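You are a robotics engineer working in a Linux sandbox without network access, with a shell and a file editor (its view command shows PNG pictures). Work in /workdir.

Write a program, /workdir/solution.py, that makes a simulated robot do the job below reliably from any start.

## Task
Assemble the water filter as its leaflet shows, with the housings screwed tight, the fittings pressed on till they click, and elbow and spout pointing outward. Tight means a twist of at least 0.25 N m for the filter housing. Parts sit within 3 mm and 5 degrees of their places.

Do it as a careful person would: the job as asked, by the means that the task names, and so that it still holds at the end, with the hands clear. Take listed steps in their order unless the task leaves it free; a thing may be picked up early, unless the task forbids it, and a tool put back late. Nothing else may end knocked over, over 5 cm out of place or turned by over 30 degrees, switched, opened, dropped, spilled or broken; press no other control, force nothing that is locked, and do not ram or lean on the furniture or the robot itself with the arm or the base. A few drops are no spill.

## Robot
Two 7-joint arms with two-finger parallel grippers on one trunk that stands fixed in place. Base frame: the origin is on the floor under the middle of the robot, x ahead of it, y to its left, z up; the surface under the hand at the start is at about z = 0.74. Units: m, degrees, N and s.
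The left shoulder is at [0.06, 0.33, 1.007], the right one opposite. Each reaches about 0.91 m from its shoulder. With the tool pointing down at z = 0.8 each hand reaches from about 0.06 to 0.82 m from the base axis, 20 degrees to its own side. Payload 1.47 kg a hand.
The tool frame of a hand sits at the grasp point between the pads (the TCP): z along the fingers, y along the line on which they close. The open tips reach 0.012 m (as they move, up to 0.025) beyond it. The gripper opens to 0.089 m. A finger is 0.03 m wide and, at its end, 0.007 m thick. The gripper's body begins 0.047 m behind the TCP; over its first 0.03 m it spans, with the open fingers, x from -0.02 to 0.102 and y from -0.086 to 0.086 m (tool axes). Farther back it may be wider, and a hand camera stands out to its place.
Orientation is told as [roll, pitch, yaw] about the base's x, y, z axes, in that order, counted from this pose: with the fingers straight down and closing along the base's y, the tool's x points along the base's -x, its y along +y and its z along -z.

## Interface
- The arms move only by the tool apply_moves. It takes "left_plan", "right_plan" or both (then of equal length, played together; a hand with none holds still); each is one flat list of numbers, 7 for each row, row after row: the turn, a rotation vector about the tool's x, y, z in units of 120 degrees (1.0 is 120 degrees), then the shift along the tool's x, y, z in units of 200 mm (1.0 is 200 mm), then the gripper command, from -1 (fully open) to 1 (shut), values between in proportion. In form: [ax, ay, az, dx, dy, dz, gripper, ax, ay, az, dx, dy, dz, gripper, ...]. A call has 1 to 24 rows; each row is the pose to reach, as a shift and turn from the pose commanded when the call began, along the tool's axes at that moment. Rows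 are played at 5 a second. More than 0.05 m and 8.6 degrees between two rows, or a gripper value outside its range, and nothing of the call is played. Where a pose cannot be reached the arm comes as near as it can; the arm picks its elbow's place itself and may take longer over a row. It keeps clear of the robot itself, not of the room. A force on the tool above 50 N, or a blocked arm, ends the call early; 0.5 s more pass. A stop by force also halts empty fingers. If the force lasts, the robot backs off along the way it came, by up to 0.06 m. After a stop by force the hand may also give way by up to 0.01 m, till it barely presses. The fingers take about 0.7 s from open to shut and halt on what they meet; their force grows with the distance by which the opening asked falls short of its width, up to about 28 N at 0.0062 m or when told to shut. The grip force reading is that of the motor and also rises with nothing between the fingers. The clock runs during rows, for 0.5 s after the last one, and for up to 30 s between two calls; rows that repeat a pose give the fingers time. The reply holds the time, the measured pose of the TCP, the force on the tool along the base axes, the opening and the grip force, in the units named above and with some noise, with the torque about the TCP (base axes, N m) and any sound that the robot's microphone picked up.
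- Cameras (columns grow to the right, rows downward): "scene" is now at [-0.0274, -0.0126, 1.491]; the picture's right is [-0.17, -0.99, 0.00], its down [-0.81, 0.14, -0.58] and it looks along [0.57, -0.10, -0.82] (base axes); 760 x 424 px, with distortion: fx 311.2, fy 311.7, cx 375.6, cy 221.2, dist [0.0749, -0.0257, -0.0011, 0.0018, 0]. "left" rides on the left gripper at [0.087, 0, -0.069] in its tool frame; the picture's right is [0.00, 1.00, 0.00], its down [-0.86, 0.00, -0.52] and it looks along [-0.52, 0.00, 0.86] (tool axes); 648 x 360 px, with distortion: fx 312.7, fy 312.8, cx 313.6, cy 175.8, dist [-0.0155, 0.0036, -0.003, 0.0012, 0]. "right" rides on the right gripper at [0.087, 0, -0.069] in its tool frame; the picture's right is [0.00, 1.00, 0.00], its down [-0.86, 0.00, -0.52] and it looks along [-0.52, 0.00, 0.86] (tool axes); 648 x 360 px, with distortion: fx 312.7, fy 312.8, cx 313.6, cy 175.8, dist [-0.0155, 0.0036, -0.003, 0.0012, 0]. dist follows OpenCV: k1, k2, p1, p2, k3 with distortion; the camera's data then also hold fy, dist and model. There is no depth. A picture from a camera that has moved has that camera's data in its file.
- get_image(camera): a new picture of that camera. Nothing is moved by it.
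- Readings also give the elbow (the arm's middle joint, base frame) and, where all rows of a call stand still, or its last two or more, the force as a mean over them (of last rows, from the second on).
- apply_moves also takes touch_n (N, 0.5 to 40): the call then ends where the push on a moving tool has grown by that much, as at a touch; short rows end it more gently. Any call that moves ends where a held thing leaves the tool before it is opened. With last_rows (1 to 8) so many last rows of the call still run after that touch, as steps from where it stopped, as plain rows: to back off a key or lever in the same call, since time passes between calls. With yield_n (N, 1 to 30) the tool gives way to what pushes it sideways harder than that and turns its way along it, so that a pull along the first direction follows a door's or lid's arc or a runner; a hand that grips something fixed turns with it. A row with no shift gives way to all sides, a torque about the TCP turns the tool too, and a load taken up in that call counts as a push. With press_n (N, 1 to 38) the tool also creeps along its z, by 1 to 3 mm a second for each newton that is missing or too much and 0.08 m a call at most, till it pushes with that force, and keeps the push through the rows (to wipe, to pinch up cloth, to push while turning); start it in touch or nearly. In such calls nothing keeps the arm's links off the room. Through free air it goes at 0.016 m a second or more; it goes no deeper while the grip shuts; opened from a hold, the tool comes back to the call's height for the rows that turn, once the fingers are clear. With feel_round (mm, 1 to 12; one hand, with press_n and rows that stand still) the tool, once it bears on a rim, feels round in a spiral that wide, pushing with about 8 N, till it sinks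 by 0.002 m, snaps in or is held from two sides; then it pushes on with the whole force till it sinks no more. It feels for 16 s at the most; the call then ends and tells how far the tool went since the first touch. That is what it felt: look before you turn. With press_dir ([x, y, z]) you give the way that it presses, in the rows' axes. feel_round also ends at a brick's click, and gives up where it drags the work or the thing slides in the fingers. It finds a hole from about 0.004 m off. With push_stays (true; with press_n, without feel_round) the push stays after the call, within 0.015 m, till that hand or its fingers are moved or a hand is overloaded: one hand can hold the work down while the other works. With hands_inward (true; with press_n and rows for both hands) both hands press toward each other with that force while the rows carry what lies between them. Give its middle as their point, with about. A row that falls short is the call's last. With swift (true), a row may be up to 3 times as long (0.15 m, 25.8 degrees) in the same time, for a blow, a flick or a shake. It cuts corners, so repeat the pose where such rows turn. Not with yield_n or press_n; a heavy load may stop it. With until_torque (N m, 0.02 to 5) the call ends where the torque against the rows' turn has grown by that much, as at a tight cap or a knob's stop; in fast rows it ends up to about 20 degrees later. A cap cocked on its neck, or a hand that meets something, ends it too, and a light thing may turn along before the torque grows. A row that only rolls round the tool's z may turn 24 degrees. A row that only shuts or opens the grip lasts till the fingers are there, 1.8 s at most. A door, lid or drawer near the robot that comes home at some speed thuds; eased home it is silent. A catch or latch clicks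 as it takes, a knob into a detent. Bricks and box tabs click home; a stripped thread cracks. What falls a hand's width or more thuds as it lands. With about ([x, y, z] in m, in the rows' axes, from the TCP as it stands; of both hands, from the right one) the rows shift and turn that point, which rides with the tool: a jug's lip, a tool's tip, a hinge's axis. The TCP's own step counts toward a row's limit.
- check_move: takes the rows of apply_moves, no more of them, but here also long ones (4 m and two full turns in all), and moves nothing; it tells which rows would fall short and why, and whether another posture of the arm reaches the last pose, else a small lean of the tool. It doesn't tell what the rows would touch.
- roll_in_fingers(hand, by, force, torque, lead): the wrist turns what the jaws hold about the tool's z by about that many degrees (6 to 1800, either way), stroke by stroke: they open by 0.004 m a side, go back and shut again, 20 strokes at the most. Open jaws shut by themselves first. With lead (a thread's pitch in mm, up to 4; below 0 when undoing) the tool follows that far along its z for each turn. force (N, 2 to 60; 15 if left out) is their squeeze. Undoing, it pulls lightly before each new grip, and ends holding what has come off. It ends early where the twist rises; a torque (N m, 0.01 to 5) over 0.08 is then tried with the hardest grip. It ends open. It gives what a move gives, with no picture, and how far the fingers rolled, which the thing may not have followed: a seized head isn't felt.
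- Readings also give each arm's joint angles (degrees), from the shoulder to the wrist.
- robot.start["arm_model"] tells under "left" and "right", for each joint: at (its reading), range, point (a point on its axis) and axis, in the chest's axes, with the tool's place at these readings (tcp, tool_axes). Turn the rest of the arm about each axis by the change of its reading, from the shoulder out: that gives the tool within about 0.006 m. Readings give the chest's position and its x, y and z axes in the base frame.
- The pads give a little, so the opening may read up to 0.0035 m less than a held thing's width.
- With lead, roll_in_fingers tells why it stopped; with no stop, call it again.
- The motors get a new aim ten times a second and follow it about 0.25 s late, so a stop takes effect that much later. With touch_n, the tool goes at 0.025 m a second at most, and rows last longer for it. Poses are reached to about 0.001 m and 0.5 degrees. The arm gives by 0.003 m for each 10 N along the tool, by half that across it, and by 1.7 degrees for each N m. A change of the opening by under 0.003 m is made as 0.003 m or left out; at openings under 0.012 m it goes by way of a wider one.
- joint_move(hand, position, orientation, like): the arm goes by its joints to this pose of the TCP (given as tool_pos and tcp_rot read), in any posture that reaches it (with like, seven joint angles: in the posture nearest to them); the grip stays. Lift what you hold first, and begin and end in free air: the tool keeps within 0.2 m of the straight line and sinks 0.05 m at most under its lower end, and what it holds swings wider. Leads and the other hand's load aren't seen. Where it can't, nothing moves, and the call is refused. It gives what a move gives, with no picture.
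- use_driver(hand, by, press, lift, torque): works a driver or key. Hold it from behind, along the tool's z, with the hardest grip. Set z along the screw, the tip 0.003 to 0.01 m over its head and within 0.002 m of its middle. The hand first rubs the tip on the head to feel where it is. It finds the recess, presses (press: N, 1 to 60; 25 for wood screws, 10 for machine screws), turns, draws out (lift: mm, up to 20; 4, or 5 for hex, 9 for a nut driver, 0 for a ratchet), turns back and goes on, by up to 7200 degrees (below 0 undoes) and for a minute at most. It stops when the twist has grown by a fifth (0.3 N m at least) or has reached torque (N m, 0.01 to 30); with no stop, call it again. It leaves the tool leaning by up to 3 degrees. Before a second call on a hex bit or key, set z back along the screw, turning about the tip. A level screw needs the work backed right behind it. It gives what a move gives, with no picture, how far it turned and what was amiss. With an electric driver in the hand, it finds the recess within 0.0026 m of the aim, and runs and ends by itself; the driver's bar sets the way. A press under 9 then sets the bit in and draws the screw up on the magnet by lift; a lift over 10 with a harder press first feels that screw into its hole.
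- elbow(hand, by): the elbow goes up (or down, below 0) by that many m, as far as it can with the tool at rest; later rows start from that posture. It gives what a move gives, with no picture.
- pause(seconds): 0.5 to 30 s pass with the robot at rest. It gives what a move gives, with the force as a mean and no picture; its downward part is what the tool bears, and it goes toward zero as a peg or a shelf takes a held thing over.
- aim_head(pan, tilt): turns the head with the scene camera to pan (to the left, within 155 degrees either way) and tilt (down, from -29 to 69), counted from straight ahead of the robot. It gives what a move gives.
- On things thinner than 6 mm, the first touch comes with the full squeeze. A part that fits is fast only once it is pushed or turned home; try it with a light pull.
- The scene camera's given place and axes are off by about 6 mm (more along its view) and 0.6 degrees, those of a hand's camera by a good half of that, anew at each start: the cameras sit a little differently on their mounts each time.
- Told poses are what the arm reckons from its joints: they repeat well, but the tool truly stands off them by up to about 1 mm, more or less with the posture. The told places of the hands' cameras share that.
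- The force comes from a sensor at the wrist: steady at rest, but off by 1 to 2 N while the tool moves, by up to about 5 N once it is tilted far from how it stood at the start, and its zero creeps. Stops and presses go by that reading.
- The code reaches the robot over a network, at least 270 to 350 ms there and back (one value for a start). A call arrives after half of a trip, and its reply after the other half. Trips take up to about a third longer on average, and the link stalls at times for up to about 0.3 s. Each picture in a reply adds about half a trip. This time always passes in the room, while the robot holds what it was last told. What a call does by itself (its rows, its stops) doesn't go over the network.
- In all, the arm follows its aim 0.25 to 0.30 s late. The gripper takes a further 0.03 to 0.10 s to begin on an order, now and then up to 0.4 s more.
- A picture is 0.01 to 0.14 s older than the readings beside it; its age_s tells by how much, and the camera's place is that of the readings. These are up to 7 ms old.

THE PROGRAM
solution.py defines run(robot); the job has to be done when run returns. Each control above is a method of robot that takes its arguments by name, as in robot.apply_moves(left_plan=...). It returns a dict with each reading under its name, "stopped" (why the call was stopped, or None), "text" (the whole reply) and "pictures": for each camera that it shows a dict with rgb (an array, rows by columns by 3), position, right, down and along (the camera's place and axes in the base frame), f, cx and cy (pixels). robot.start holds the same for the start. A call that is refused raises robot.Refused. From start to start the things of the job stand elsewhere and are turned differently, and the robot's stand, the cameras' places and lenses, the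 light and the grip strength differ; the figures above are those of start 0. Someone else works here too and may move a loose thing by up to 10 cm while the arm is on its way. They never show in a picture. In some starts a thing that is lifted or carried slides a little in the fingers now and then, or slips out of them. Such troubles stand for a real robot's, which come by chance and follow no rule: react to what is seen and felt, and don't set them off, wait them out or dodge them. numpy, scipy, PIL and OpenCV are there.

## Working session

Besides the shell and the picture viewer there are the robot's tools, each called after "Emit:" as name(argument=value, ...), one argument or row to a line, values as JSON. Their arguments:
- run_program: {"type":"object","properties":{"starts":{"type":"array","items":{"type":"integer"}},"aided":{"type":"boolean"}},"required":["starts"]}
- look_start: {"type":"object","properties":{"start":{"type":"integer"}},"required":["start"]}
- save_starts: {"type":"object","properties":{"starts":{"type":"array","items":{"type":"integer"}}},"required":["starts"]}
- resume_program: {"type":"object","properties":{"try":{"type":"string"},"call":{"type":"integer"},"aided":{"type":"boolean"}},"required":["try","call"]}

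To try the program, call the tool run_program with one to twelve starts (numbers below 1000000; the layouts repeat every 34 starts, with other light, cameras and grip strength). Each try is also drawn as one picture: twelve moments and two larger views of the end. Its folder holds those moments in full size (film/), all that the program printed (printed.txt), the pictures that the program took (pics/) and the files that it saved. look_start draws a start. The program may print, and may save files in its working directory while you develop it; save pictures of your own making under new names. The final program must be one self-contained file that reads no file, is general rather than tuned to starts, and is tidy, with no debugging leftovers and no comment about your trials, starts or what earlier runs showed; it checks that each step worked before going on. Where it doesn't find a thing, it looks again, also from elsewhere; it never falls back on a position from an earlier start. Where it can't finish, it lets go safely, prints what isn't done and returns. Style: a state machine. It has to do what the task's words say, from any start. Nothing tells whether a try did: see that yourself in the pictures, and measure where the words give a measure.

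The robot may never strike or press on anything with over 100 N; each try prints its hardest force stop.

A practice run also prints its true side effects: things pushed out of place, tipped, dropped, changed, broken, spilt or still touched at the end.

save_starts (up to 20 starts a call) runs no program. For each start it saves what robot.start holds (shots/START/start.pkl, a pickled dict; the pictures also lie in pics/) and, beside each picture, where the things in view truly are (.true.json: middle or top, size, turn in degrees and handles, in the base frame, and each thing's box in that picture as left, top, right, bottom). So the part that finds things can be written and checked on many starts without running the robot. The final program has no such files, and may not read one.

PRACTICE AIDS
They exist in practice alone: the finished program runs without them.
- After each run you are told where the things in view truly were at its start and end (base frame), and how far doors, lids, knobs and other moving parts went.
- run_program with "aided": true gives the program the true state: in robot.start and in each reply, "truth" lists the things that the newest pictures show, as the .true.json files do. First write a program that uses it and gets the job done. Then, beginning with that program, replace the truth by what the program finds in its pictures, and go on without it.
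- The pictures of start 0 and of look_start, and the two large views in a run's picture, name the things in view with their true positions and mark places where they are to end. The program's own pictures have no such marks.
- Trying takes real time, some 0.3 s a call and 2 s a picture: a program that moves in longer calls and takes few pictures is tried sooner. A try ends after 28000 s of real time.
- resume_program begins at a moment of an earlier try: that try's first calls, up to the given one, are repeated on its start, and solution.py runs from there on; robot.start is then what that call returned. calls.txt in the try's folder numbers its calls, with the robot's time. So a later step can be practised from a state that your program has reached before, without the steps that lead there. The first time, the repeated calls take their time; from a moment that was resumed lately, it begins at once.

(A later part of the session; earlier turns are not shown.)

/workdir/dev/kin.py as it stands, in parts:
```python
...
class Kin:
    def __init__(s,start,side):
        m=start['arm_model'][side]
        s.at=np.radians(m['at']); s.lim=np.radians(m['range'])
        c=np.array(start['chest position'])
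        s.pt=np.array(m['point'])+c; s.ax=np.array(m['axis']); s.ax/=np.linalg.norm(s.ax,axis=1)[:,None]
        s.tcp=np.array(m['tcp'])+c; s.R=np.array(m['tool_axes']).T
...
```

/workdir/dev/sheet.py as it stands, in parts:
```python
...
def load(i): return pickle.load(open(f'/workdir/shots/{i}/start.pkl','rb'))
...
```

```bash
cd /workdir && cut -c1-210 runs/014_start65/printed.txt
```

```text
left jm err [0.2 0.2 0.1] [0.  0.2 0. ] q [-10. -33.   0. 125.   0.  88. 170.] dq [-3.  0.  2. -0.  1.  0. -1.] t 7.1 3.5 None
right jm err [0.2 0.4 0.1] [-0.3  0.2 -0.1] q [  36.    2.    0.  109.    0.   69. -144.] dq [ 12.   0. -12.  -0.   0.   0.  -0.] t 9.2 1.2 None
grip0.0: t15.2 [451.8, -42.1, 772.2] F [-0.0, -0.3, 0.2] Tz -0.01 w 27.6 g 27.7 
lift: t16.9 [451.9, -42.4, 808.1] F [0.0, 0.0, -0.4] Tz 0.0 w 27.6 g 28.1 
lift: t18.1 [452.0, -42.1, 839.8] F [0.0, -0.2, -0.3] Tz -0.01 w 27.6 g 28.0 
right jm err [ 0.2  0.3 -0.4] [-0.1  0.1  0.1] q [  33.   24.    0.  108.    0.   49. -147.] dq [-2.  0.  2. -0. -1.  0.  1.] t 19.6 1.2 None
touch: t22.6 [522.2, -31.5, 822.1] F [0.0, 0.0, 0.3] Tz 0.0 w 27.6 g 28.3 ['stopped in row 1 (right hand): the force on the tool changed by as much as was asked; the commanded pose now l']
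bottom 0.7893677442494834
feel 776.5: t30.9 [518.5, -29.7, 809.2] F [0.2, -0.8, 7.0] Tz 0.0 w 27.6 g 27.9 ['the right tool went since the first touch: [-0.0044, 0.0014, -0.0129]', 'stopped in row 4 (right hand): it sank and bears again,
press15 774.7: t33.1 [519.4, -29.7, 807.4] F [-4.4, -3.8, 13.1] Tz 0.02 w 27.6 g 28.0 ['heard: snap']
grip0.044: t35.4 [519.4, -29.7, 807.4] F [0.0, -0.1, -0.2] Tz 0.0 w 43.7 g 0.1 
up: t36.9 [519.1, -29.5, 860.0] F [-0.2, -0.1, -0.2] Tz 0.0 w 43.7 g 0.0 
right jm err [ 0.8  0.8 -0.3] [ 0.  -0.1 -0. ] q [ -4.   3.   0. 108.   0.  69. -94.] dq [ 4.  0. -4. -0.  0. -0. -0.] t 42.0 1.4 None
grip0.0: t47.9 [549.9, -365.0, 881.7] F [-0.1, 0.1, 0.0] Tz 0.0 w 12.0 g 27.9 
lift: t49.5 [549.6, -365.1, 917.3] F [0.0, 0.2, -0.8] Tz 0.0 w 12.0 g 28.4 
lift: t51.2 [549.5, -365.2, 989.5] F [0.0, -0.4, -1.3] Tz -0.01 w 12.0 g 27.9 
right jm err [0.3 0.5 0.4] [0.1 0.  0.2] q [ 27.   8.   0. 104.   0.  68. 117.] dq [-3.  0.  3. -0. -0.  0.  0.] t 56.4 3.8 None
touch: t59.5 [519.8, -100.6, 923.8] F [-0.3, -0.2, -0.1] Tz 0.0 w 12.0 g 27.6 ['stopped in row 1 (right hand): the force on the tool changed by as much as was asked; the commanded pose now l']
bottom 0.7898
feel 777.2: t67.0 [518.3, -102.4, 911.2] F [-0.6, -0.5, 5.9] Tz -0.02 w 12.0 g 28.3 ['the right tool went since the first touch: [-0.0018, -0.0024, -0.0125]', 'stopped in row 4 (right hand): it sank and bears a
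press15 776.6: t69.3 [519.6, -102.2, 910.6] F [-2.1, -2.7, 12.1] Tz 0.01 w 12.0 g 28.3 
press19 776.5: t71.5 [519.9, -102.1, 910.5] F [-4.0, -3.8, 17.4] Tz 0.02 w 12.0 g 28.2 
press23 775.5: t73.8 [520.0, -102.4, 909.5] F [-6.2, -4.9, 21.4] Tz 0.05 w 12.0 g 27.6 ['heard: snap']
grip0.028: t76.1 [519.9, -102.7, 909.4] F [-0.2, -0.1, -0.3] Tz 0.0 w 28.1 g 0.0 
up: t77.6 [517.5, -102.3, 956.7] F [-0.1, -0.3, -0.3] Tz -0.01 w 28.1 g 0.0 
right jm err [-0.6 -0.1 -0.7] [0.07 0.17 0.37] q [ 42. -18.   0. 158. -80.  28. -68.] dq [-3. -0.  2.  0.  0. -1. -1.] t 83.5 2.4 None
65.76000237464905
```

```bash
cd /workdir
cat dev/ba.py; python3 - <<'EOF'
import pickle,numpy as np
for i in (0,5,11,31):
    s=pickle.load(open(f'shots/{i}/start.pkl','rb'))
    print(i,s['left_tool_pos'],s['right_tool_pos'],s['left_joint angles'],s['right_joint angles'])
print({k:(v if k!='rgb' else v.shape) for k,v in s['pictures']['left'].items()})
print(s['arm_model']['left'])
L=pickle.load(open('runs/014_start65/log.pkl','rb'))
for n,kw,r in L:
    if r.get('stopped'): print(r['stopped'])
EOF
```

```text
import sys,time; sys.path.insert(0,'/workdir/dev')
from cam import *
np.set_printoptions(precision=3,suppress=True,linewidth=150)
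def ba(vs,free_pose=True,verbose=True):
    sift=cv2.SIFT_create(1500,contrastThreshold=0.015)
    for v in vs:
        g=cv2.cvtColor(v.rgb,cv2.COLOR_RGB2GRAY)
        kp,v.des=sift.detectAndCompute(g,None); v.uv=np.array([k.pt for k in kp])-0.25; v.n=np.c_[v.norm(v.uv),np.ones(len(kp))]
    bf=cv2.BFMatcher(); M=[]
    for i,a in enumerate(vs):
        for j,b in enumerate(vs[:i]):
            if np.linalg.norm(a.c0-b.c0)<0.03: continue
            m=[(x.queryIdx,x.trainIdx) for x,y in bf.knnMatch(a.des,b.des,2) if x.distance<0.75*y.distance]
            if not m: continue
            m=np.array(m); da=a.n[m[:,0]]@a.R0.T; db=b.n[m[:,1]]@b.R0.T
            e,Z=epi(a.c0,da,b.c0,db)
            ok=(abs(e)<10)&(Z[:,2]>0.72)&(Z[:,2]<1.05)
            for k in np.where(ok)[0]: M.append((i,j,*a.n[m[k,0]],*b.n[m[k,1]]))
    M=np.array(M); I=M[:,0].astype(int); J=M[:,1].astype(int)
    names=['left','right','scene']; ci=np.array([names.index(v.name) for v in vs])
    C0=np.array([v.c0 for v in vs]); RR0=np.array([v.R0 for v in vs]); n=len(vs)
    def poses(x):
        X=x[:18].reshape(3,6)[ci]+(x[18:].reshape(n,6) if len(x)>18 else 0)
        return C0+np.einsum('nij,nj->ni',RR0,X[:,:3]), RR0@Rot.from_rotvec(X[:,3:]).as_matrix(), X
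    def res(x):
        C,R,_=poses(x)
        e,Z=epi(C[I],np.einsum('nij,nj->ni',R[I],M[:,2:5]),C[J],np.einsum('nij,nj->ni',R[J],M[:,5:8]))
        return np.r_[e,(Z[tab,2]-0.74)*150],Z
    tab=np.zeros(0,int)
    sig=np.r_[np.tile([.003]*3+[.006]*3,2),[.006]*3+[.01]*3,np.tile([.0004]*3+[.0007]*3,n)]
    out=[]
    x=np.zeros(18)
    for nn,sc in ((18,2.),(18,.5),(18+6*n,.4)):
        x=np.r_[x,np.zeros(nn-len(x))]
        if sc<1:
            e,Z=res(x); e=e[:len(Z)]; c=(abs(e)<0.6)&(abs(Z[:,2]-0.739)<0.0045); z0=np.median(Z[c,2]); tab=np.where(c&(abs(Z[:,2]-z0)<0.003))[0]
        for it in range(6):
            e,Z=res(x); w=1/np.sqrt(1+(e/sc)**2)/0.4
            Jm=np.stack([(res(x+1e-6*np.eye(nn)[k])[0]-e)/1e-6 for k in range(nn)],1)*w[:,None]
            H=Jm.T@Jm+np.diag(1/sig[:nn]**2); x=x-np.linalg.solve(H,Jm.T@(e*w)+x/sig[:nn]**2)
        e,Z=res(x)
        if verbose: print(len(e),'median',np.median(abs(e)),'\n',x[:18].reshape(3,6)*([1000]*3+[57.3]*3),'\n sd',np.sqrt(np.diag(np.linalg.inv(H)))[:12]*np.tile([1000]*3+[57.3]*3,2))
    e=e[:len(Z)]
    if verbose: ok=abs(e)<0.5; print(np.histogram(Z[ok,2],np.arange(0.73,0.78,0.002))[0])
    for v,X in zip(vs,poses(x)[2]): v.cal(X)
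    return x,Z[abs(e)<0.4]
def epi(ca,da,cb,db):
    la=np.linalg.norm(da,axis=1)[:,None]; da=da/la; db=db/np.linalg.norm(db,axis=1)[:,None]
    n=np.cross(da,db); nn=np.linalg.norm(n,axis=1)+1e-9; t=cb-ca
    sa=np.sum(np.cross(t,db)*n,1)/nn**2; sb=np.sum(np.cross(t,da)*n,1)/nn**2
    return np.sum(t*n,1)/nn/np.hypot(sa,sb)*312,(ca+da*sa[:,None]+cb+db*sb[:,None])/2
def dirviews(d):
    import glob,json
    out=[]
    for f in sorted(glob.glob(d+'/pics/*.png'))[3:]:
        p=json.load(open(f[:-3]+'json')); p['rgb']=cv2.imread(f)[:,:,::-1].copy(); n=f.split('_')[-1][:-4]
        out.append(V(n,p,{n+'_tool_pos':[0,0,0],n+'_tcp_rot':[0,0,0],n+'_grip_width':.0889})); out[-1].f=f
    return out
if __name__=='__main__':
    vs,log=views(sys.argv[1])
    for v in vs:
        if v.name!='scene': print(v.name,v.tR.T@(v.c0-v.tp)*1000,np.degrees(Rot.from_matrix(v.tR.T@v.R0).as_rotvec()))
    t=time.time(); x,Z=ba(vs); print(time.time()-t)
    pickle.dump(vs,open('/workdir/dev/vs.pkl','wb'))
0 [0.4485, 0.1142, 1.0469] [0.4689, -0.3035, 1.0289] [27.2, -6.8, 1.7, 111.3, 0.3, 75.5, -151.1] [67.9, -25.2, -54.0, 119.9, -20.8, 76.5, -158.3]
5 [0.4402, 0.143, 0.9942] [0.4048, -0.2243, 1.0456] [39.8, -10.0, -12.8, 122.9, -2.3, 66.8, -151.8] [77.5, -36.9, -45.5, 125.2, -25.6, 83.2, -138.4]
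11 [0.3816, 0.089, 1.0748] [0.4177, -0.1977, 1.058] [38.2, -14.9, -1.1, 114.8, -0.3, 80.2, -142.8] [80.9, -31.3, -47.0, 120.2, -22.6, 82.8, -138.8]
31 [0.3865, 0.2546, 1.0678] [0.4415, -0.1398, 1.0412] [34.6, -29.5, -16.5, 126.7, -8.1, 81.8, -158.6] [83.4, -17.0, -50.0, 115.4, -13.4, 76.1, -142.1]
{'position': array([0.2995, 0.2549, 1.1372]), 'right': array([-0.0014,  1.    , -0.001 ]), 'down': array([0.8549, 0.0017, 0.5187]), 'along': array([ 5.187e-01, -2.000e-04, -8.549e-01]), 'f': 312.7, 'cx': 313.6, 'cy': 175.8, 'fy': 312.8, 'dist': array([-0.0155,  0.0036, -0.003 ,  0.0012,  0.    ]), 'model': 'radial', 'age_s': 0.12, 'rgb': (360, 648, 3)}
{'at': [34.62, -29.49, -16.47, 126.66, -8.08, 81.83, -158.63], 'range': [[-175.0, 175.0], [-116.0, 118.0], [-175.0, 175.0], [-3.0, 181.0], [-175.0, 175.0], [-95.0, 178.0], [-175.0, 175.0]], 'point': [[0.06, 0.33, 0.0], [0.06, 0.33, 0.0], [-0.0587, 0.4119, 0.255], [-0.0142, 0.3993, 0.2798], [0.3157, 0.2821, 0.3075], [0.3157, 0.2821, 0.3075], [0.3866, 0.2544, 0.2106]], 'axis': [[0.0, 0.0, -1.0], [0.5681, 0.823, 0.0], [0.4051, -0.2796, -0.8705], [0.3417, 0.9294, -0.1395], [-0.9221, 0.3602, 0.141], [0.3638, 0.9315, -0.0003], [-0.0009, 0.0007, 1.0]], 'slides': [False, False, False, False, False, False, False], 'tcp': [0.3867, 0.2543, 0.0608], 'tool_axes': [[-1.0, -0.0006, -0.0009], [-0.0006, 1.0, -0.0007], [0.0009, -0.0007, -1.0]]}
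stopped in row 1 (right hand): the force on the tool changed by as much as was asked; the commanded pose now lies on the row's line, as far along as the tool got
stopped in row 4 (right hand): it sank and bears again, or is held from two sides; the commanded pose is now the measured one
stopped in row 1 (right hand): the force on the tool changed by as much as was asked; the commanded pose now lies on the row's line, as far along as the tool got
stopped in row 4 (right hand): it sank and bears again, or is held from two sides; the commanded pose is now the measured one
```

```bash
mkdir -p /workdir/src && cd /workdir/src && cat > 00_head.py <<'EOF'
"""Assembles the water filter shown on the leaflet.

The program is a state machine (see `Job`).  It builds a model of the table from the hand
cameras, plans every pick and placement against that model, and checks each step by touch,
sound or sight before it goes on.  Lengths are in millimetres and angles in degrees; they are
converted only where the robot is called.
"""
import itertools
from collections import namedtuple

import cv2
import numpy as np
from scipy import ndimage
from scipy.spatial.transform import Rotation
EOF
cat > 10_geometry.py <<'EOF'


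# --------------------------------------------------------------------------------------------
# Geometry: poses are 4 x 4 matrices, and most helpers also take stacks of them
# --------------------------------------------------------------------------------------------

X, Y, Z = np.eye(3)


def frame(rotation=np.eye(3), origin=(0, 0, 0)):
    rotation, origin = np.asarray(rotation, float), np.asarray(origin, float)
    pose = np.zeros(np.broadcast_shapes(rotation.shape[:-2], origin.shape[:-1]) + (4, 4))
    pose[..., :3, :3], pose[..., :3, 3], pose[..., 3, 3] = rotation, origin, 1
    return pose


def shift(x=0, y=0, z=0):
    return frame(origin=np.stack(np.broadcast_arrays(x, y, z), -1))


def spin(vector):
    """The pose that turns about the origin by a rotation vector."""
    vector = np.asarray(vector, float)
    matrix = Rotation.from_rotvec(vector.reshape(-1, 3), degrees=True).as_matrix()
    return frame(matrix.reshape(vector.shape[:-1] + (3, 3)))


def turn(axis, angle):
    return spin(np.multiply.outer(angle, axis))


def inverse(pose):
    return np.linalg.inv(pose)


def moved(pose, points):
    return np.asarray(points, float) @ np.swapaxes(pose[..., :3, :3], -1, -2) + pose[..., None, :3, 3]


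def point_of(pose, point):
    return pose[..., :3, :3] @ np.asarray(point, float) + pose[..., :3, 3]


def raised(pose, height):
    return shift(z=height) @ pose


def norm(vectors):
    return np.linalg.norm(vectors, axis=-1)


def unit(vectors):
    return vectors / np.maximum(norm(vectors), 1e-9)[..., None]


def angle_between(a, b):
    return np.degrees(np.arccos(np.clip(np.sum(unit(a) * unit(b), -1), -1, 1)))


def rotation_vector(pose):
    vector = Rotation.from_matrix(pose[..., :3, :3].reshape(-1, 3, 3)).as_rotvec(degrees=True)
    return vector.reshape(pose.shape[:-2] + (3,))


def swing(a, b):
    """The smallest rotation that takes direction a to direction b."""
    axis = np.cross(a, b)
    if norm(axis) < 1e-9:
        axis = np.cross(a, X if abs(a[0]) < 0.9 else Y)
    return turn(unit(axis), angle_between(a, b))


def turned_about(pose, rotation, pivot):
    return frame(origin=pivot) @ rotation @ frame(origin=-np.asarray(pivot)) @ pose


def blend(start, end, shares):
    """Poses on the straight way from one pose to another."""
    step = inverse(start) @ end
    return start @ frame(spin(np.outer(shares, rotation_vector(step)))[:, :3, :3],
                         np.outer(shares, step[:3, 3]))


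def heading(pose):
    return np.degrees(np.arctan2(pose[..., 1, 0], pose[..., 0, 0]))


def tilt(pose):
    return angle_between(pose[..., :3, 2], Z)


def wrapped(angle):
    return (angle + 180) % 360 - 180


def grid(*axes):
    return np.stack(np.meshgrid(*axes, indexing="ij"), -1).reshape(-1, len(axes)).astype(float)


def circle(count):
    angles = np.arange(count) * 2 * np.pi / count
    return np.stack([np.cos(angles), np.sin(angles), 0 * angles], 1)
EOF
cat > 30_kinematics.py <<'EOF'


# --------------------------------------------------------------------------------------------
# The robot's own shape and joints
# --------------------------------------------------------------------------------------------

FULL_OPENING = 89.0
TOOL_DOWN = frame(np.diag([-1.0, 1.0, -1.0]))
CAMERA_IN_TOOL = shift(87, 0, -69) @ turn(Y, -31.13) @ turn(Z, 90)


def tip_depth(opening):
    """How far the finger tips stand beyond the TCP: the fingers swing on links."""
    return np.sqrt(55 ** 2 - (opening / 2 - 9) ** 2) - 29.2


def balls(points, radius):
    points = np.atleast_2d(np.asarray(points, float))
    return np.c_[points, np.full(len(points), float(radius))]


def finger_balls(opening):
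    """The pads of both fingers as rows of (x, y, z, radius) in the tool frame."""
    inner, tip = opening / 2, tip_depth(opening)
    across = np.linspace(-14, 14, 5)
    finger = np.vstack([balls(grid(across, [inner + 1, inner + 6], tip - np.array([1, 8, 15])), 1),
                        balls(grid(across[::2] * 0.75, [inner + 5], tip - np.array([23, 31, 39])), 5)])
    return np.vstack([finger, finger * (1, -1, 1, 1)])


def palm_balls(opening):
    """The rest of the hand: finger links, body, camera and wrist."""
    inner, tip = opening / 2, tip_depth(opening)
    links = np.vstack([balls(grid([-6, 6], [inner + 9], [tip - 48]), 9),
                       balls([(0, inner + 16, tip - 58), (0, inner + 25, tip - 68),
                              (0, inner + 32, tip - 80), (0, inner / 2 + 38, -88)], 10)])
    return np.vstack([links, links * (1, -1, 1, 1),
                      balls(grid([-12, 0, 12], np.linspace(-42, 42, 7), [-57]), 10),
                      balls(grid([0], [-27, 0, 27], [-80]), 25),
                      balls(grid([0], [-18, 18], [-108]), 32),
                      balls(grid([0], [-8, 8], [-140]), 38),
                      balls(grid([0], [0], [-170, -200, -230]), 40),
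                      balls(grid([-46], [-8, 8], [-94, -108]), 14),
                      balls(grid([93], [-10, 10], [-82]), 20),
                      balls([(70, 0, -100), (48, 0, -114)], 16)])


def hand_balls(opening):
    return np.vstack([finger_balls(opening), palm_balls(opening)])


def placed_balls(poses, local):
    """Balls given in a frame, for each of a stack of poses of that frame."""
    centres = moved(poses, local[:, :3])
    return np.concatenate([centres, np.broadcast_to(local[:, 3:], centres.shape[:-1] + (1,))], -1)


class Chain:
    """Forward and inverse kinematics of one arm, with the elbow kept over the shoulder."""

    SOLVED = [0, 1, 3, 4, 5, 6]

    def __init__(self, start, side):
        model = start["arm_model"][side]
        chest = frame(np.transpose(start["chest axes"]), 1000 * np.array(start["chest position"]))
        self.zero = np.array(model["at"], float)
        self.limits = np.array(model["range"], float)
        self.points = moved(chest, 1000 * np.array(model["point"]))
        self.axes = unit(np.array(model["axis"]) @ chest[:3, :3].T)
        self.tool = chest @ frame(Rotation.from_matrix(np.transpose(model["tool_axes"])).as_matrix(),
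                                  1000 * np.array(model["tcp"]))
        self.shoulder = self.points[0]

    def forward(self, joints):
        """Tool poses, joint points and joint axes for a stack of joint angles."""
        change = np.radians(np.atleast_2d(joints) - self.zero)
        rotation, origin = np.tile(np.eye(3), (len(change), 1, 1)), np.zeros((len(change), 3))
        points, axes = [], []
        for point, axis, angle in zip(self.points, self.axes, change.T[:, :, None, None]):
            cross = np.cross(np.eye(3), axis)
            points.append(rotation @ point + origin)
            axes.append(rotation @ axis)
            rotation = rotation @ (np.eye(3) + np.sin(angle) * cross + (1 - np.cos(angle)) * (cross @ cross))
            origin = points[-1] - rotation @ point
        return frame(rotation, origin) @ self.tool, np.stack(points, 1), np.stack(axes, 1)

    def descend(self, goals, joints, rounds=14):
        """Damped least squares from the given joint angles; also returns the miss in mm."""
        joints = np.array(np.broadcast_to(joints, (len(goals), 7)), float)
        for _ in range(rounds + 1):
            tools, points, axes = self.forward(joints)
            miss = np.c_[goals[:, :3, 3] - tools[:, :3, 3],
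                         200 * np.radians(rotation_vector(goals @ inverse(tools)))]
            slope = np.concatenate([np.cross(axes, tools[:, None, :3, 3] - points), 200 * axes], 2)
            slope = slope[:, self.SOLVED]
            step = np.linalg.solve(slope @ slope.swapaxes(1, 2) + 60 * np.eye(6), slope @ miss[..., None])[..., 0]
            step[:, :5] *= np.minimum(1, 0.5 / np.abs(step[:, :5]).max(1, initial=1e-9))[:, None]
            joints[:, self.SOLVED] += np.degrees(step)
            joints[:, 3] = np.clip(joints[:, 3], 28, 180)
        return joints, norm(miss)

    def strain(self, joints, miss=0.0):
        """How awkward a posture is; infinite where it should not be used."""
        bend, roll, wrist, twist = joints[..., 3], *np.abs(np.moveaxis(joints[..., 4:], -1, 0))
        excess = [(62 - bend) / 10, (bend - 150) / 10, (roll - 90) / 20, (35 - wrist) / 10,
                  (twist - 145) / 12, (joints[..., 5] - 125) / 15]
        usable = ((joints > self.limits[:, 0] + 6) & (joints < self.limits[:, 1] - 6)).all(-1)
        usable &= (miss < 1) & (bend > 40) & (wrist > 12) & (roll < 140) & (np.abs(joints[..., 0]) < 110)
        return np.where(usable, np.sum(np.maximum(excess, 0) ** 2, 0), np.inf)

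    def solve(self, goals):
        """The easiest posture for each of a stack of tool poses, and its strain."""
        best, strain = np.zeros((len(goals), 7)), np.full(len(goals), np.inf)
        wrist = goals[:, :3, 3] - 247 * goals[:, :3, 2] - self.shoulder
        for bend in (70, -40):
            todo = np.flatnonzero((strain > 1) & (norm(wrist) < 730) & ((bend > 0) | (goals[:, 2, 2] > -0.93)))
            if len(todo) == 0:
                continue
            seed = np.tile([0.0, 10, 0, 110, 0, bend, 0], (len(todo), 1))
            seed[:, 0] = np.degrees(np.arctan2(wrist[todo, 1], wrist[todo, 0])) * np.sign(self.axes[0, 2])
            tools, _, axes = self.forward(seed)
            seed[:, 6] = heading(inverse(tools) @ goals[todo]) * np.sum(axes[:, 6] * tools[:, :3, 2], 1)
            joints, miss = self.descend(goals[todo], seed)
            joints = wrapped(joints)
            found = self.strain(joints, miss)
            better = found < strain[todo]
            best[todo[better]], strain[todo[better]] = joints[better], found[better]
        return best, strain

    def link_balls(self, joints):
        """Upper arm, forearm and wrist as balls in the base frame, for a stack of postures."""
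        _, points, axes = self.forward(joints)
        shoulder, elbow, wrist = points[:, 0], points[:, 3], points[:, 5]
        bend = wrist + axes[:, 4] * np.sum((elbow - wrist) * axes[:, 4], 1)[:, None] * 0.7
        runs = [(shoulder, elbow, 4, 68), (elbow, bend, 3, 62), (bend, wrist, 5, 50),
                (wrist, points[:, 6] + unit(points[:, 6] - point_of(self.forward(joints)[0], (0, 0, 0))) * 97, 2, 52)]
        return np.stack([np.c_[a + (b - a) * share, np.full(len(a), radius)]
                         for a, b, count, radius in runs for share in np.linspace(0, 1, count + 1)[1:]], 1)


def looking_at(target, distance, azimuth, lean):
    """The tool pose whose camera looks at a point, leaning from the vertical toward an azimuth."""
    tool = turn(Z, azimuth) @ turn(Y, 31.13 - np.asarray(lean)) @ TOOL_DOWN
    camera = tool @ CAMERA_IN_TOOL
    return frame(origin=np.asarray(target) - point_of(camera, (0, 0, distance))) @ tool
EOF
cd /workdir && python3 - <<'EOF'
import pickle,time
exec(''.join(open('src/'+f).read() for f in ('00_head.py','10_geometry.py','30_kinematics.py')))
np.set_printoptions(precision=1,suppress=True,linewidth=170)
s=pickle.load(open('shots/31/start.pkl','rb'))
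print(CAMERA_IN_TOOL.round(2), tip_depth(89),tip_depth(10))
for side,sg in (('left',1),('right',-1)):
    c=Chain(s,side)
    V=[((600,380,740),470,28,36),((570,370,740),440,82,33),((440,300,740),440,180,33),((590,170,740),440,-90,33),((610,110,740),470,-32,36),((720,150,740),400,-50,15)]
    G=np.array([looking_at((t[0],t[1]*sg,t[2]),d,a*sg,l) for t,d,a,l in V])
    q,st=c.solve(G)
    for g,qq,ss in zip(G,q,st):
        b=np.vstack([placed_balls(g,hand_balls(89)),c.link_balls(qq)[0]])
        print(g[:3,3],(g@CAMERA_IN_TOOL)[:3,3],qq,round(ss,1),'ymin',(b[:,1]-b[:,3]).min().round(),'zmin',(b[:,2]-b[:,3]).min().round(),'xmax',(b[:,0]+b[:,3]).max().round())
rng=np.random.default_rng(0); n=2000
G=shift(rng.uniform(300,850,n),rng.uniform(-600,100,n),rng.uniform(770,1000,n))@turn(Z,rng.uniform(0,360,n))@turn(Y,rng.uniform(-60,60,n))@TOOL_DOWN
t=time.time(); q,st=c.solve(G); print(time.time()-t,np.isfinite(st).mean())
# brute force check
best=np.full(n,np.inf)
for k in range(12):
    seed=np.c_[rng.uniform(-40,40,n),rng.uniform(-20,50,n),np.zeros(n),rng.uniform(60,140,n),rng.uniform(-90,90,n),rng.uniform(-60,120,n),rng.uniform(-180,180,n)]
    j,m=c.descend(G,seed,40); best=np.minimum(best,c.strain(wrapped(j),m))
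print(np.isfinite(best).mean(),((best<4)&~np.isfinite(st)).mean(),(best<st-1).mean())
EOF
```

```text
[[  0.   -0.9  -0.5  87. ]
 [  1.    0.    0.    0. ]
 [  0.   -0.5   0.9 -69. ]
 [  0.    0.    0.    1. ]] 12.808927622589938 25.654352607609912
[ 437.8  293.8 1058.9] [ 356.1  250.3 1120.2] [   7.2  -22.7    0.   125.1   -2.9   73.6 -144.1] 0.0 ymin 214.0 zmin 1012.0 xmax 489.0
[ 549.1  221.  1042.9] [ 536.6  132.7 1109. ] [ 13.4   4.4   0.   99.3  -1.9  76.6 -84.1] 0.0 ymin 105.0 zmin 1011.0 xmax 635.0
[ 590.4  300.  1042.9] [ 679.6  300.  1109. ] [ 3.2 12.   0.  89.2  0.1 80.6  3.2] 0.0 ymin 214.0 zmin 1008.0 xmax 706.0
[ 590.   320.4 1042.9] [ 590.   409.6 1109. ] [ 0.3 10.1  0.  92.2  1.9 77.8 89.8] 0.0 ymin 262.0 zmin 1009.0 xmax 676.0
[ 454.2  207.4 1058.9] [ 375.7  256.4 1120.2] [ 16.6 -16.8   0.  120.2   1.4  71.9 164.2] 2.6 ymin 136.0 zmin 1013.0 xmax 505.0
[ 694.9  180.  1035.9] [ 653.5  229.3 1126.4] [0. 0. 0. 0. 0. 0. 0.] inf ymin 91.0 zmin 1012.0 xmax 776.0
[ 437.8 -293.8 1058.9] [ 356.1 -250.3 1120.2] [   7.1  -22.8    0.   125.2   -2.9   73.6 -144.2] 0.0 ymin -406.0 zmin 1012.0 xmax 489.0
[ 549.1 -221.  1042.9] [ 536.6 -132.7 1109. ] [ 13.4   4.3   0.   99.3  -1.9  76.6 -84.1] 0.0 ymin -394.0 zmin 1011.0 xmax 635.0
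[ 590.4 -300.  1042.9] [ 679.6 -300.  1109. ] [ 3.2 12.   0.  89.2  0.1 80.6  3.2] 0.0 ymin -396.0 zmin 1008.0 xmax 706.0
[ 590.  -320.4 1042.9] [ 590.  -409.6 1109. ] [ 0.2 10.   0.  92.2  1.9 77.8 89.8] 0.0 ymin -436.0 zmin 1009.0 xmax 676.0
[ 454.2 -207.4 1058.9] [ 375.7 -256.4 1120.2] [ 16.6 -16.8   0.  120.2   1.4  71.9 164.2] 2.6 ymin -408.0 zmin 1013.0 xmax 505.0
[ 694.9 -180.  1035.9] [ 653.5 -229.3 1126.4] [0. 0. 0. 0. 0. 0. 0.] inf ymin -398.0 zmin 1012.0 xmax 776.0
0.1637589931488037 0.6875
0.691 0.0 0.004
```

```bash
cd /workdir/src && python3 - <<'EOF'
s=open('30_kinematics.py').read()
s=s.replace("""        _, points, axes = self.forward(joints)
        shoulder, elbow, wrist = points[:, 0], points[:, 3], points[:, 5]""","""        tools, points, axes = self.forward(joints)
        shoulder, elbow, wrist = points[:, 0], points[:, 3], points[:, 5]""")
s=s.replace("""(wrist, points[:, 6] + unit(points[:, 6] - point_of(self.forward(joints)[0], (0, 0, 0))) * 97, 2, 52)]""","""(wrist, point_of(tools, (0, 0, -247)), 2, 52)]""")
open('30_kinematics.py','w').write(s)
EOF
cd /workdir && cat > dev/survey_prog.py <<'EOF'
import pickle,time
def run(robot):
    out=dict(start=robot.start,views=[])
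    def pose(r,side): return frame(Rotation.from_euler('xyz',r[side+'_tcp_rot'],degrees=True).as_matrix(),1000*np.array(r[side+'_tool_pos']))@TOOL_DOWN
    ch={s:Chain(robot.start,s) for s in ('left','right')}
    def go(side,G):
        q,st=ch[side].solve(G[None]); assert np.isfinite(st[0])
        return robot.joint_move(hand=side,position=(G[:3,3]/1000).tolist(),orientation=Rotation.from_matrix((G@TOOL_DOWN)[:3,:3]).as_euler('xyz',degrees=True).tolist(),like=q[0].tolist())
    V=[((600,380,740),470,30,36),((570,370,740),440,82,33),((440,300,740),440,180,33),((590,160,740),440,-90,33),((700,90,740),440,-60,27)]
    def park(side,sg): return go(side,shift(270,sg*370,1130)@turn(Z,sg*-70)@TOOL_DOWN)
    park('right',-1)
    for side,sg in (('left',1),('right',-1)):
        for t,d,a,l in V:
            r=go(side,looking_at((t[0],t[1]*sg,t[2]),d,a*sg,l))
            p=robot.get_image(camera=side)
            out['views'].append((side,r,p))
            if r['stopped']: print(r['stopped'])
        if side=='left': park(side,sg)
    pickle.dump(out,open('survey.pkl','wb'))
EOF
cat src/00_head.py src/10_geometry.py src/30_kinematics.py dev/survey_prog.py > solution.py; python3 - <<'EOF'
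import pickle
exec(open('/workdir/solution.py').read())
np.set_printoptions(precision=1,suppress=True,linewidth=170)
s=pickle.load(open('/workdir/shots/31/start.pkl','rb'))
for side,sg in (('left',1),('right',-1)):
    c=Chain(s,side)
    V=[((600,380,740),470,30,36),((570,370,740),440,82,33),((440,300,740),440,180,33),((590,160,740),440,-90,33),((700,90,740),440,-60,27)]
    G=np.array([looking_at((t[0],t[1]*sg,t[2]),d,a*sg,l) for t,d,a,l in V]+[shift(270,sg*370,1130)@turn(Z,sg*-70)@TOOL_DOWN])
    q,st=c.solve(G)
    for g,qq,ss in zip(G,q,st):
        b=np.vstack([placed_balls(g,hand_balls(89)),c.link_balls(qq)[0]])
        print(g[:3,3],qq,round(ss,1),'ymin',(b[:,1]-b[:,3]).min().round(),'zmin',(b[:,2]-b[:,3]).min().round(),'xmax',(b[:,0]+b[:,3]).max().round())
EOF
```

```text
[ 440.9  288.1 1058.9] [   8.1  -21.9    0.   124.4   -3.1   73.6 -141.2] 0.0 ymin 209.0 zmin 1012.0 xmax 492.0
[ 549.1  221.  1042.9] [ 13.4   4.4   0.   99.3  -1.9  76.6 -84.1] 0.0 ymin 105.0 zmin 1011.0 xmax 635.0
[ 590.4  300.  1042.9] [ 3.2 12.   0.  89.2  0.1 80.6  3.2] 0.0 ymin 214.0 zmin 1008.0 xmax 706.0
[ 590.   310.4 1042.9] [ 1.3 10.1  0.  92.1  1.9 77.7 90.9] 0.0 ymin 254.0 zmin 1009.0 xmax 676.0
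[ 641.   192.1 1057. ] [ 14.6  29.4   0.   61.8  -2.9  91.7 134.6] 0.0 ymin 125.0 zmin 996.0 xmax 720.0
[ 270.  370. 1130.] [-10.7 -48.7   0.  128.5   0.  100.2  99.2] 0.0 ymin 228.0 zmin 997.0 xmax 352.0
[ 440.9 -288.1 1058.9] [   8.   -21.9    0.   124.5   -3.1   73.7 -141.2] 0.0 ymin -406.0 zmin 1012.0 xmax 492.0
[ 549.1 -221.  1042.9] [ 13.4   4.3   0.   99.3  -1.9  76.6 -84.1] 0.0 ymin -394.0 zmin 1011.0 xmax 635.0
[ 590.4 -300.  1042.9] [ 3.2 12.   0.  89.2  0.1 80.6  3.2] 0.0 ymin -396.0 zmin 1008.0 xmax 706.0
[ 590.  -310.4 1042.9] [ 1.3 10.1  0.  92.2  1.9 77.7 90.9] 0.0 ymin -426.0 zmin 1009.0 xmax 676.0
[ 641.  -192.1 1057. ] [ 14.5  29.4   0.   61.8  -2.9  91.7 134.5] 0.0 ymin -386.0 zmin 996.0 xmax 720.0
[ 270. -370. 1130.] [-10.9 -48.7   0.  128.5  -0.  100.2  99.2] 0.0 ymin -481.0 zmin 997.0 xmax 352.0
```

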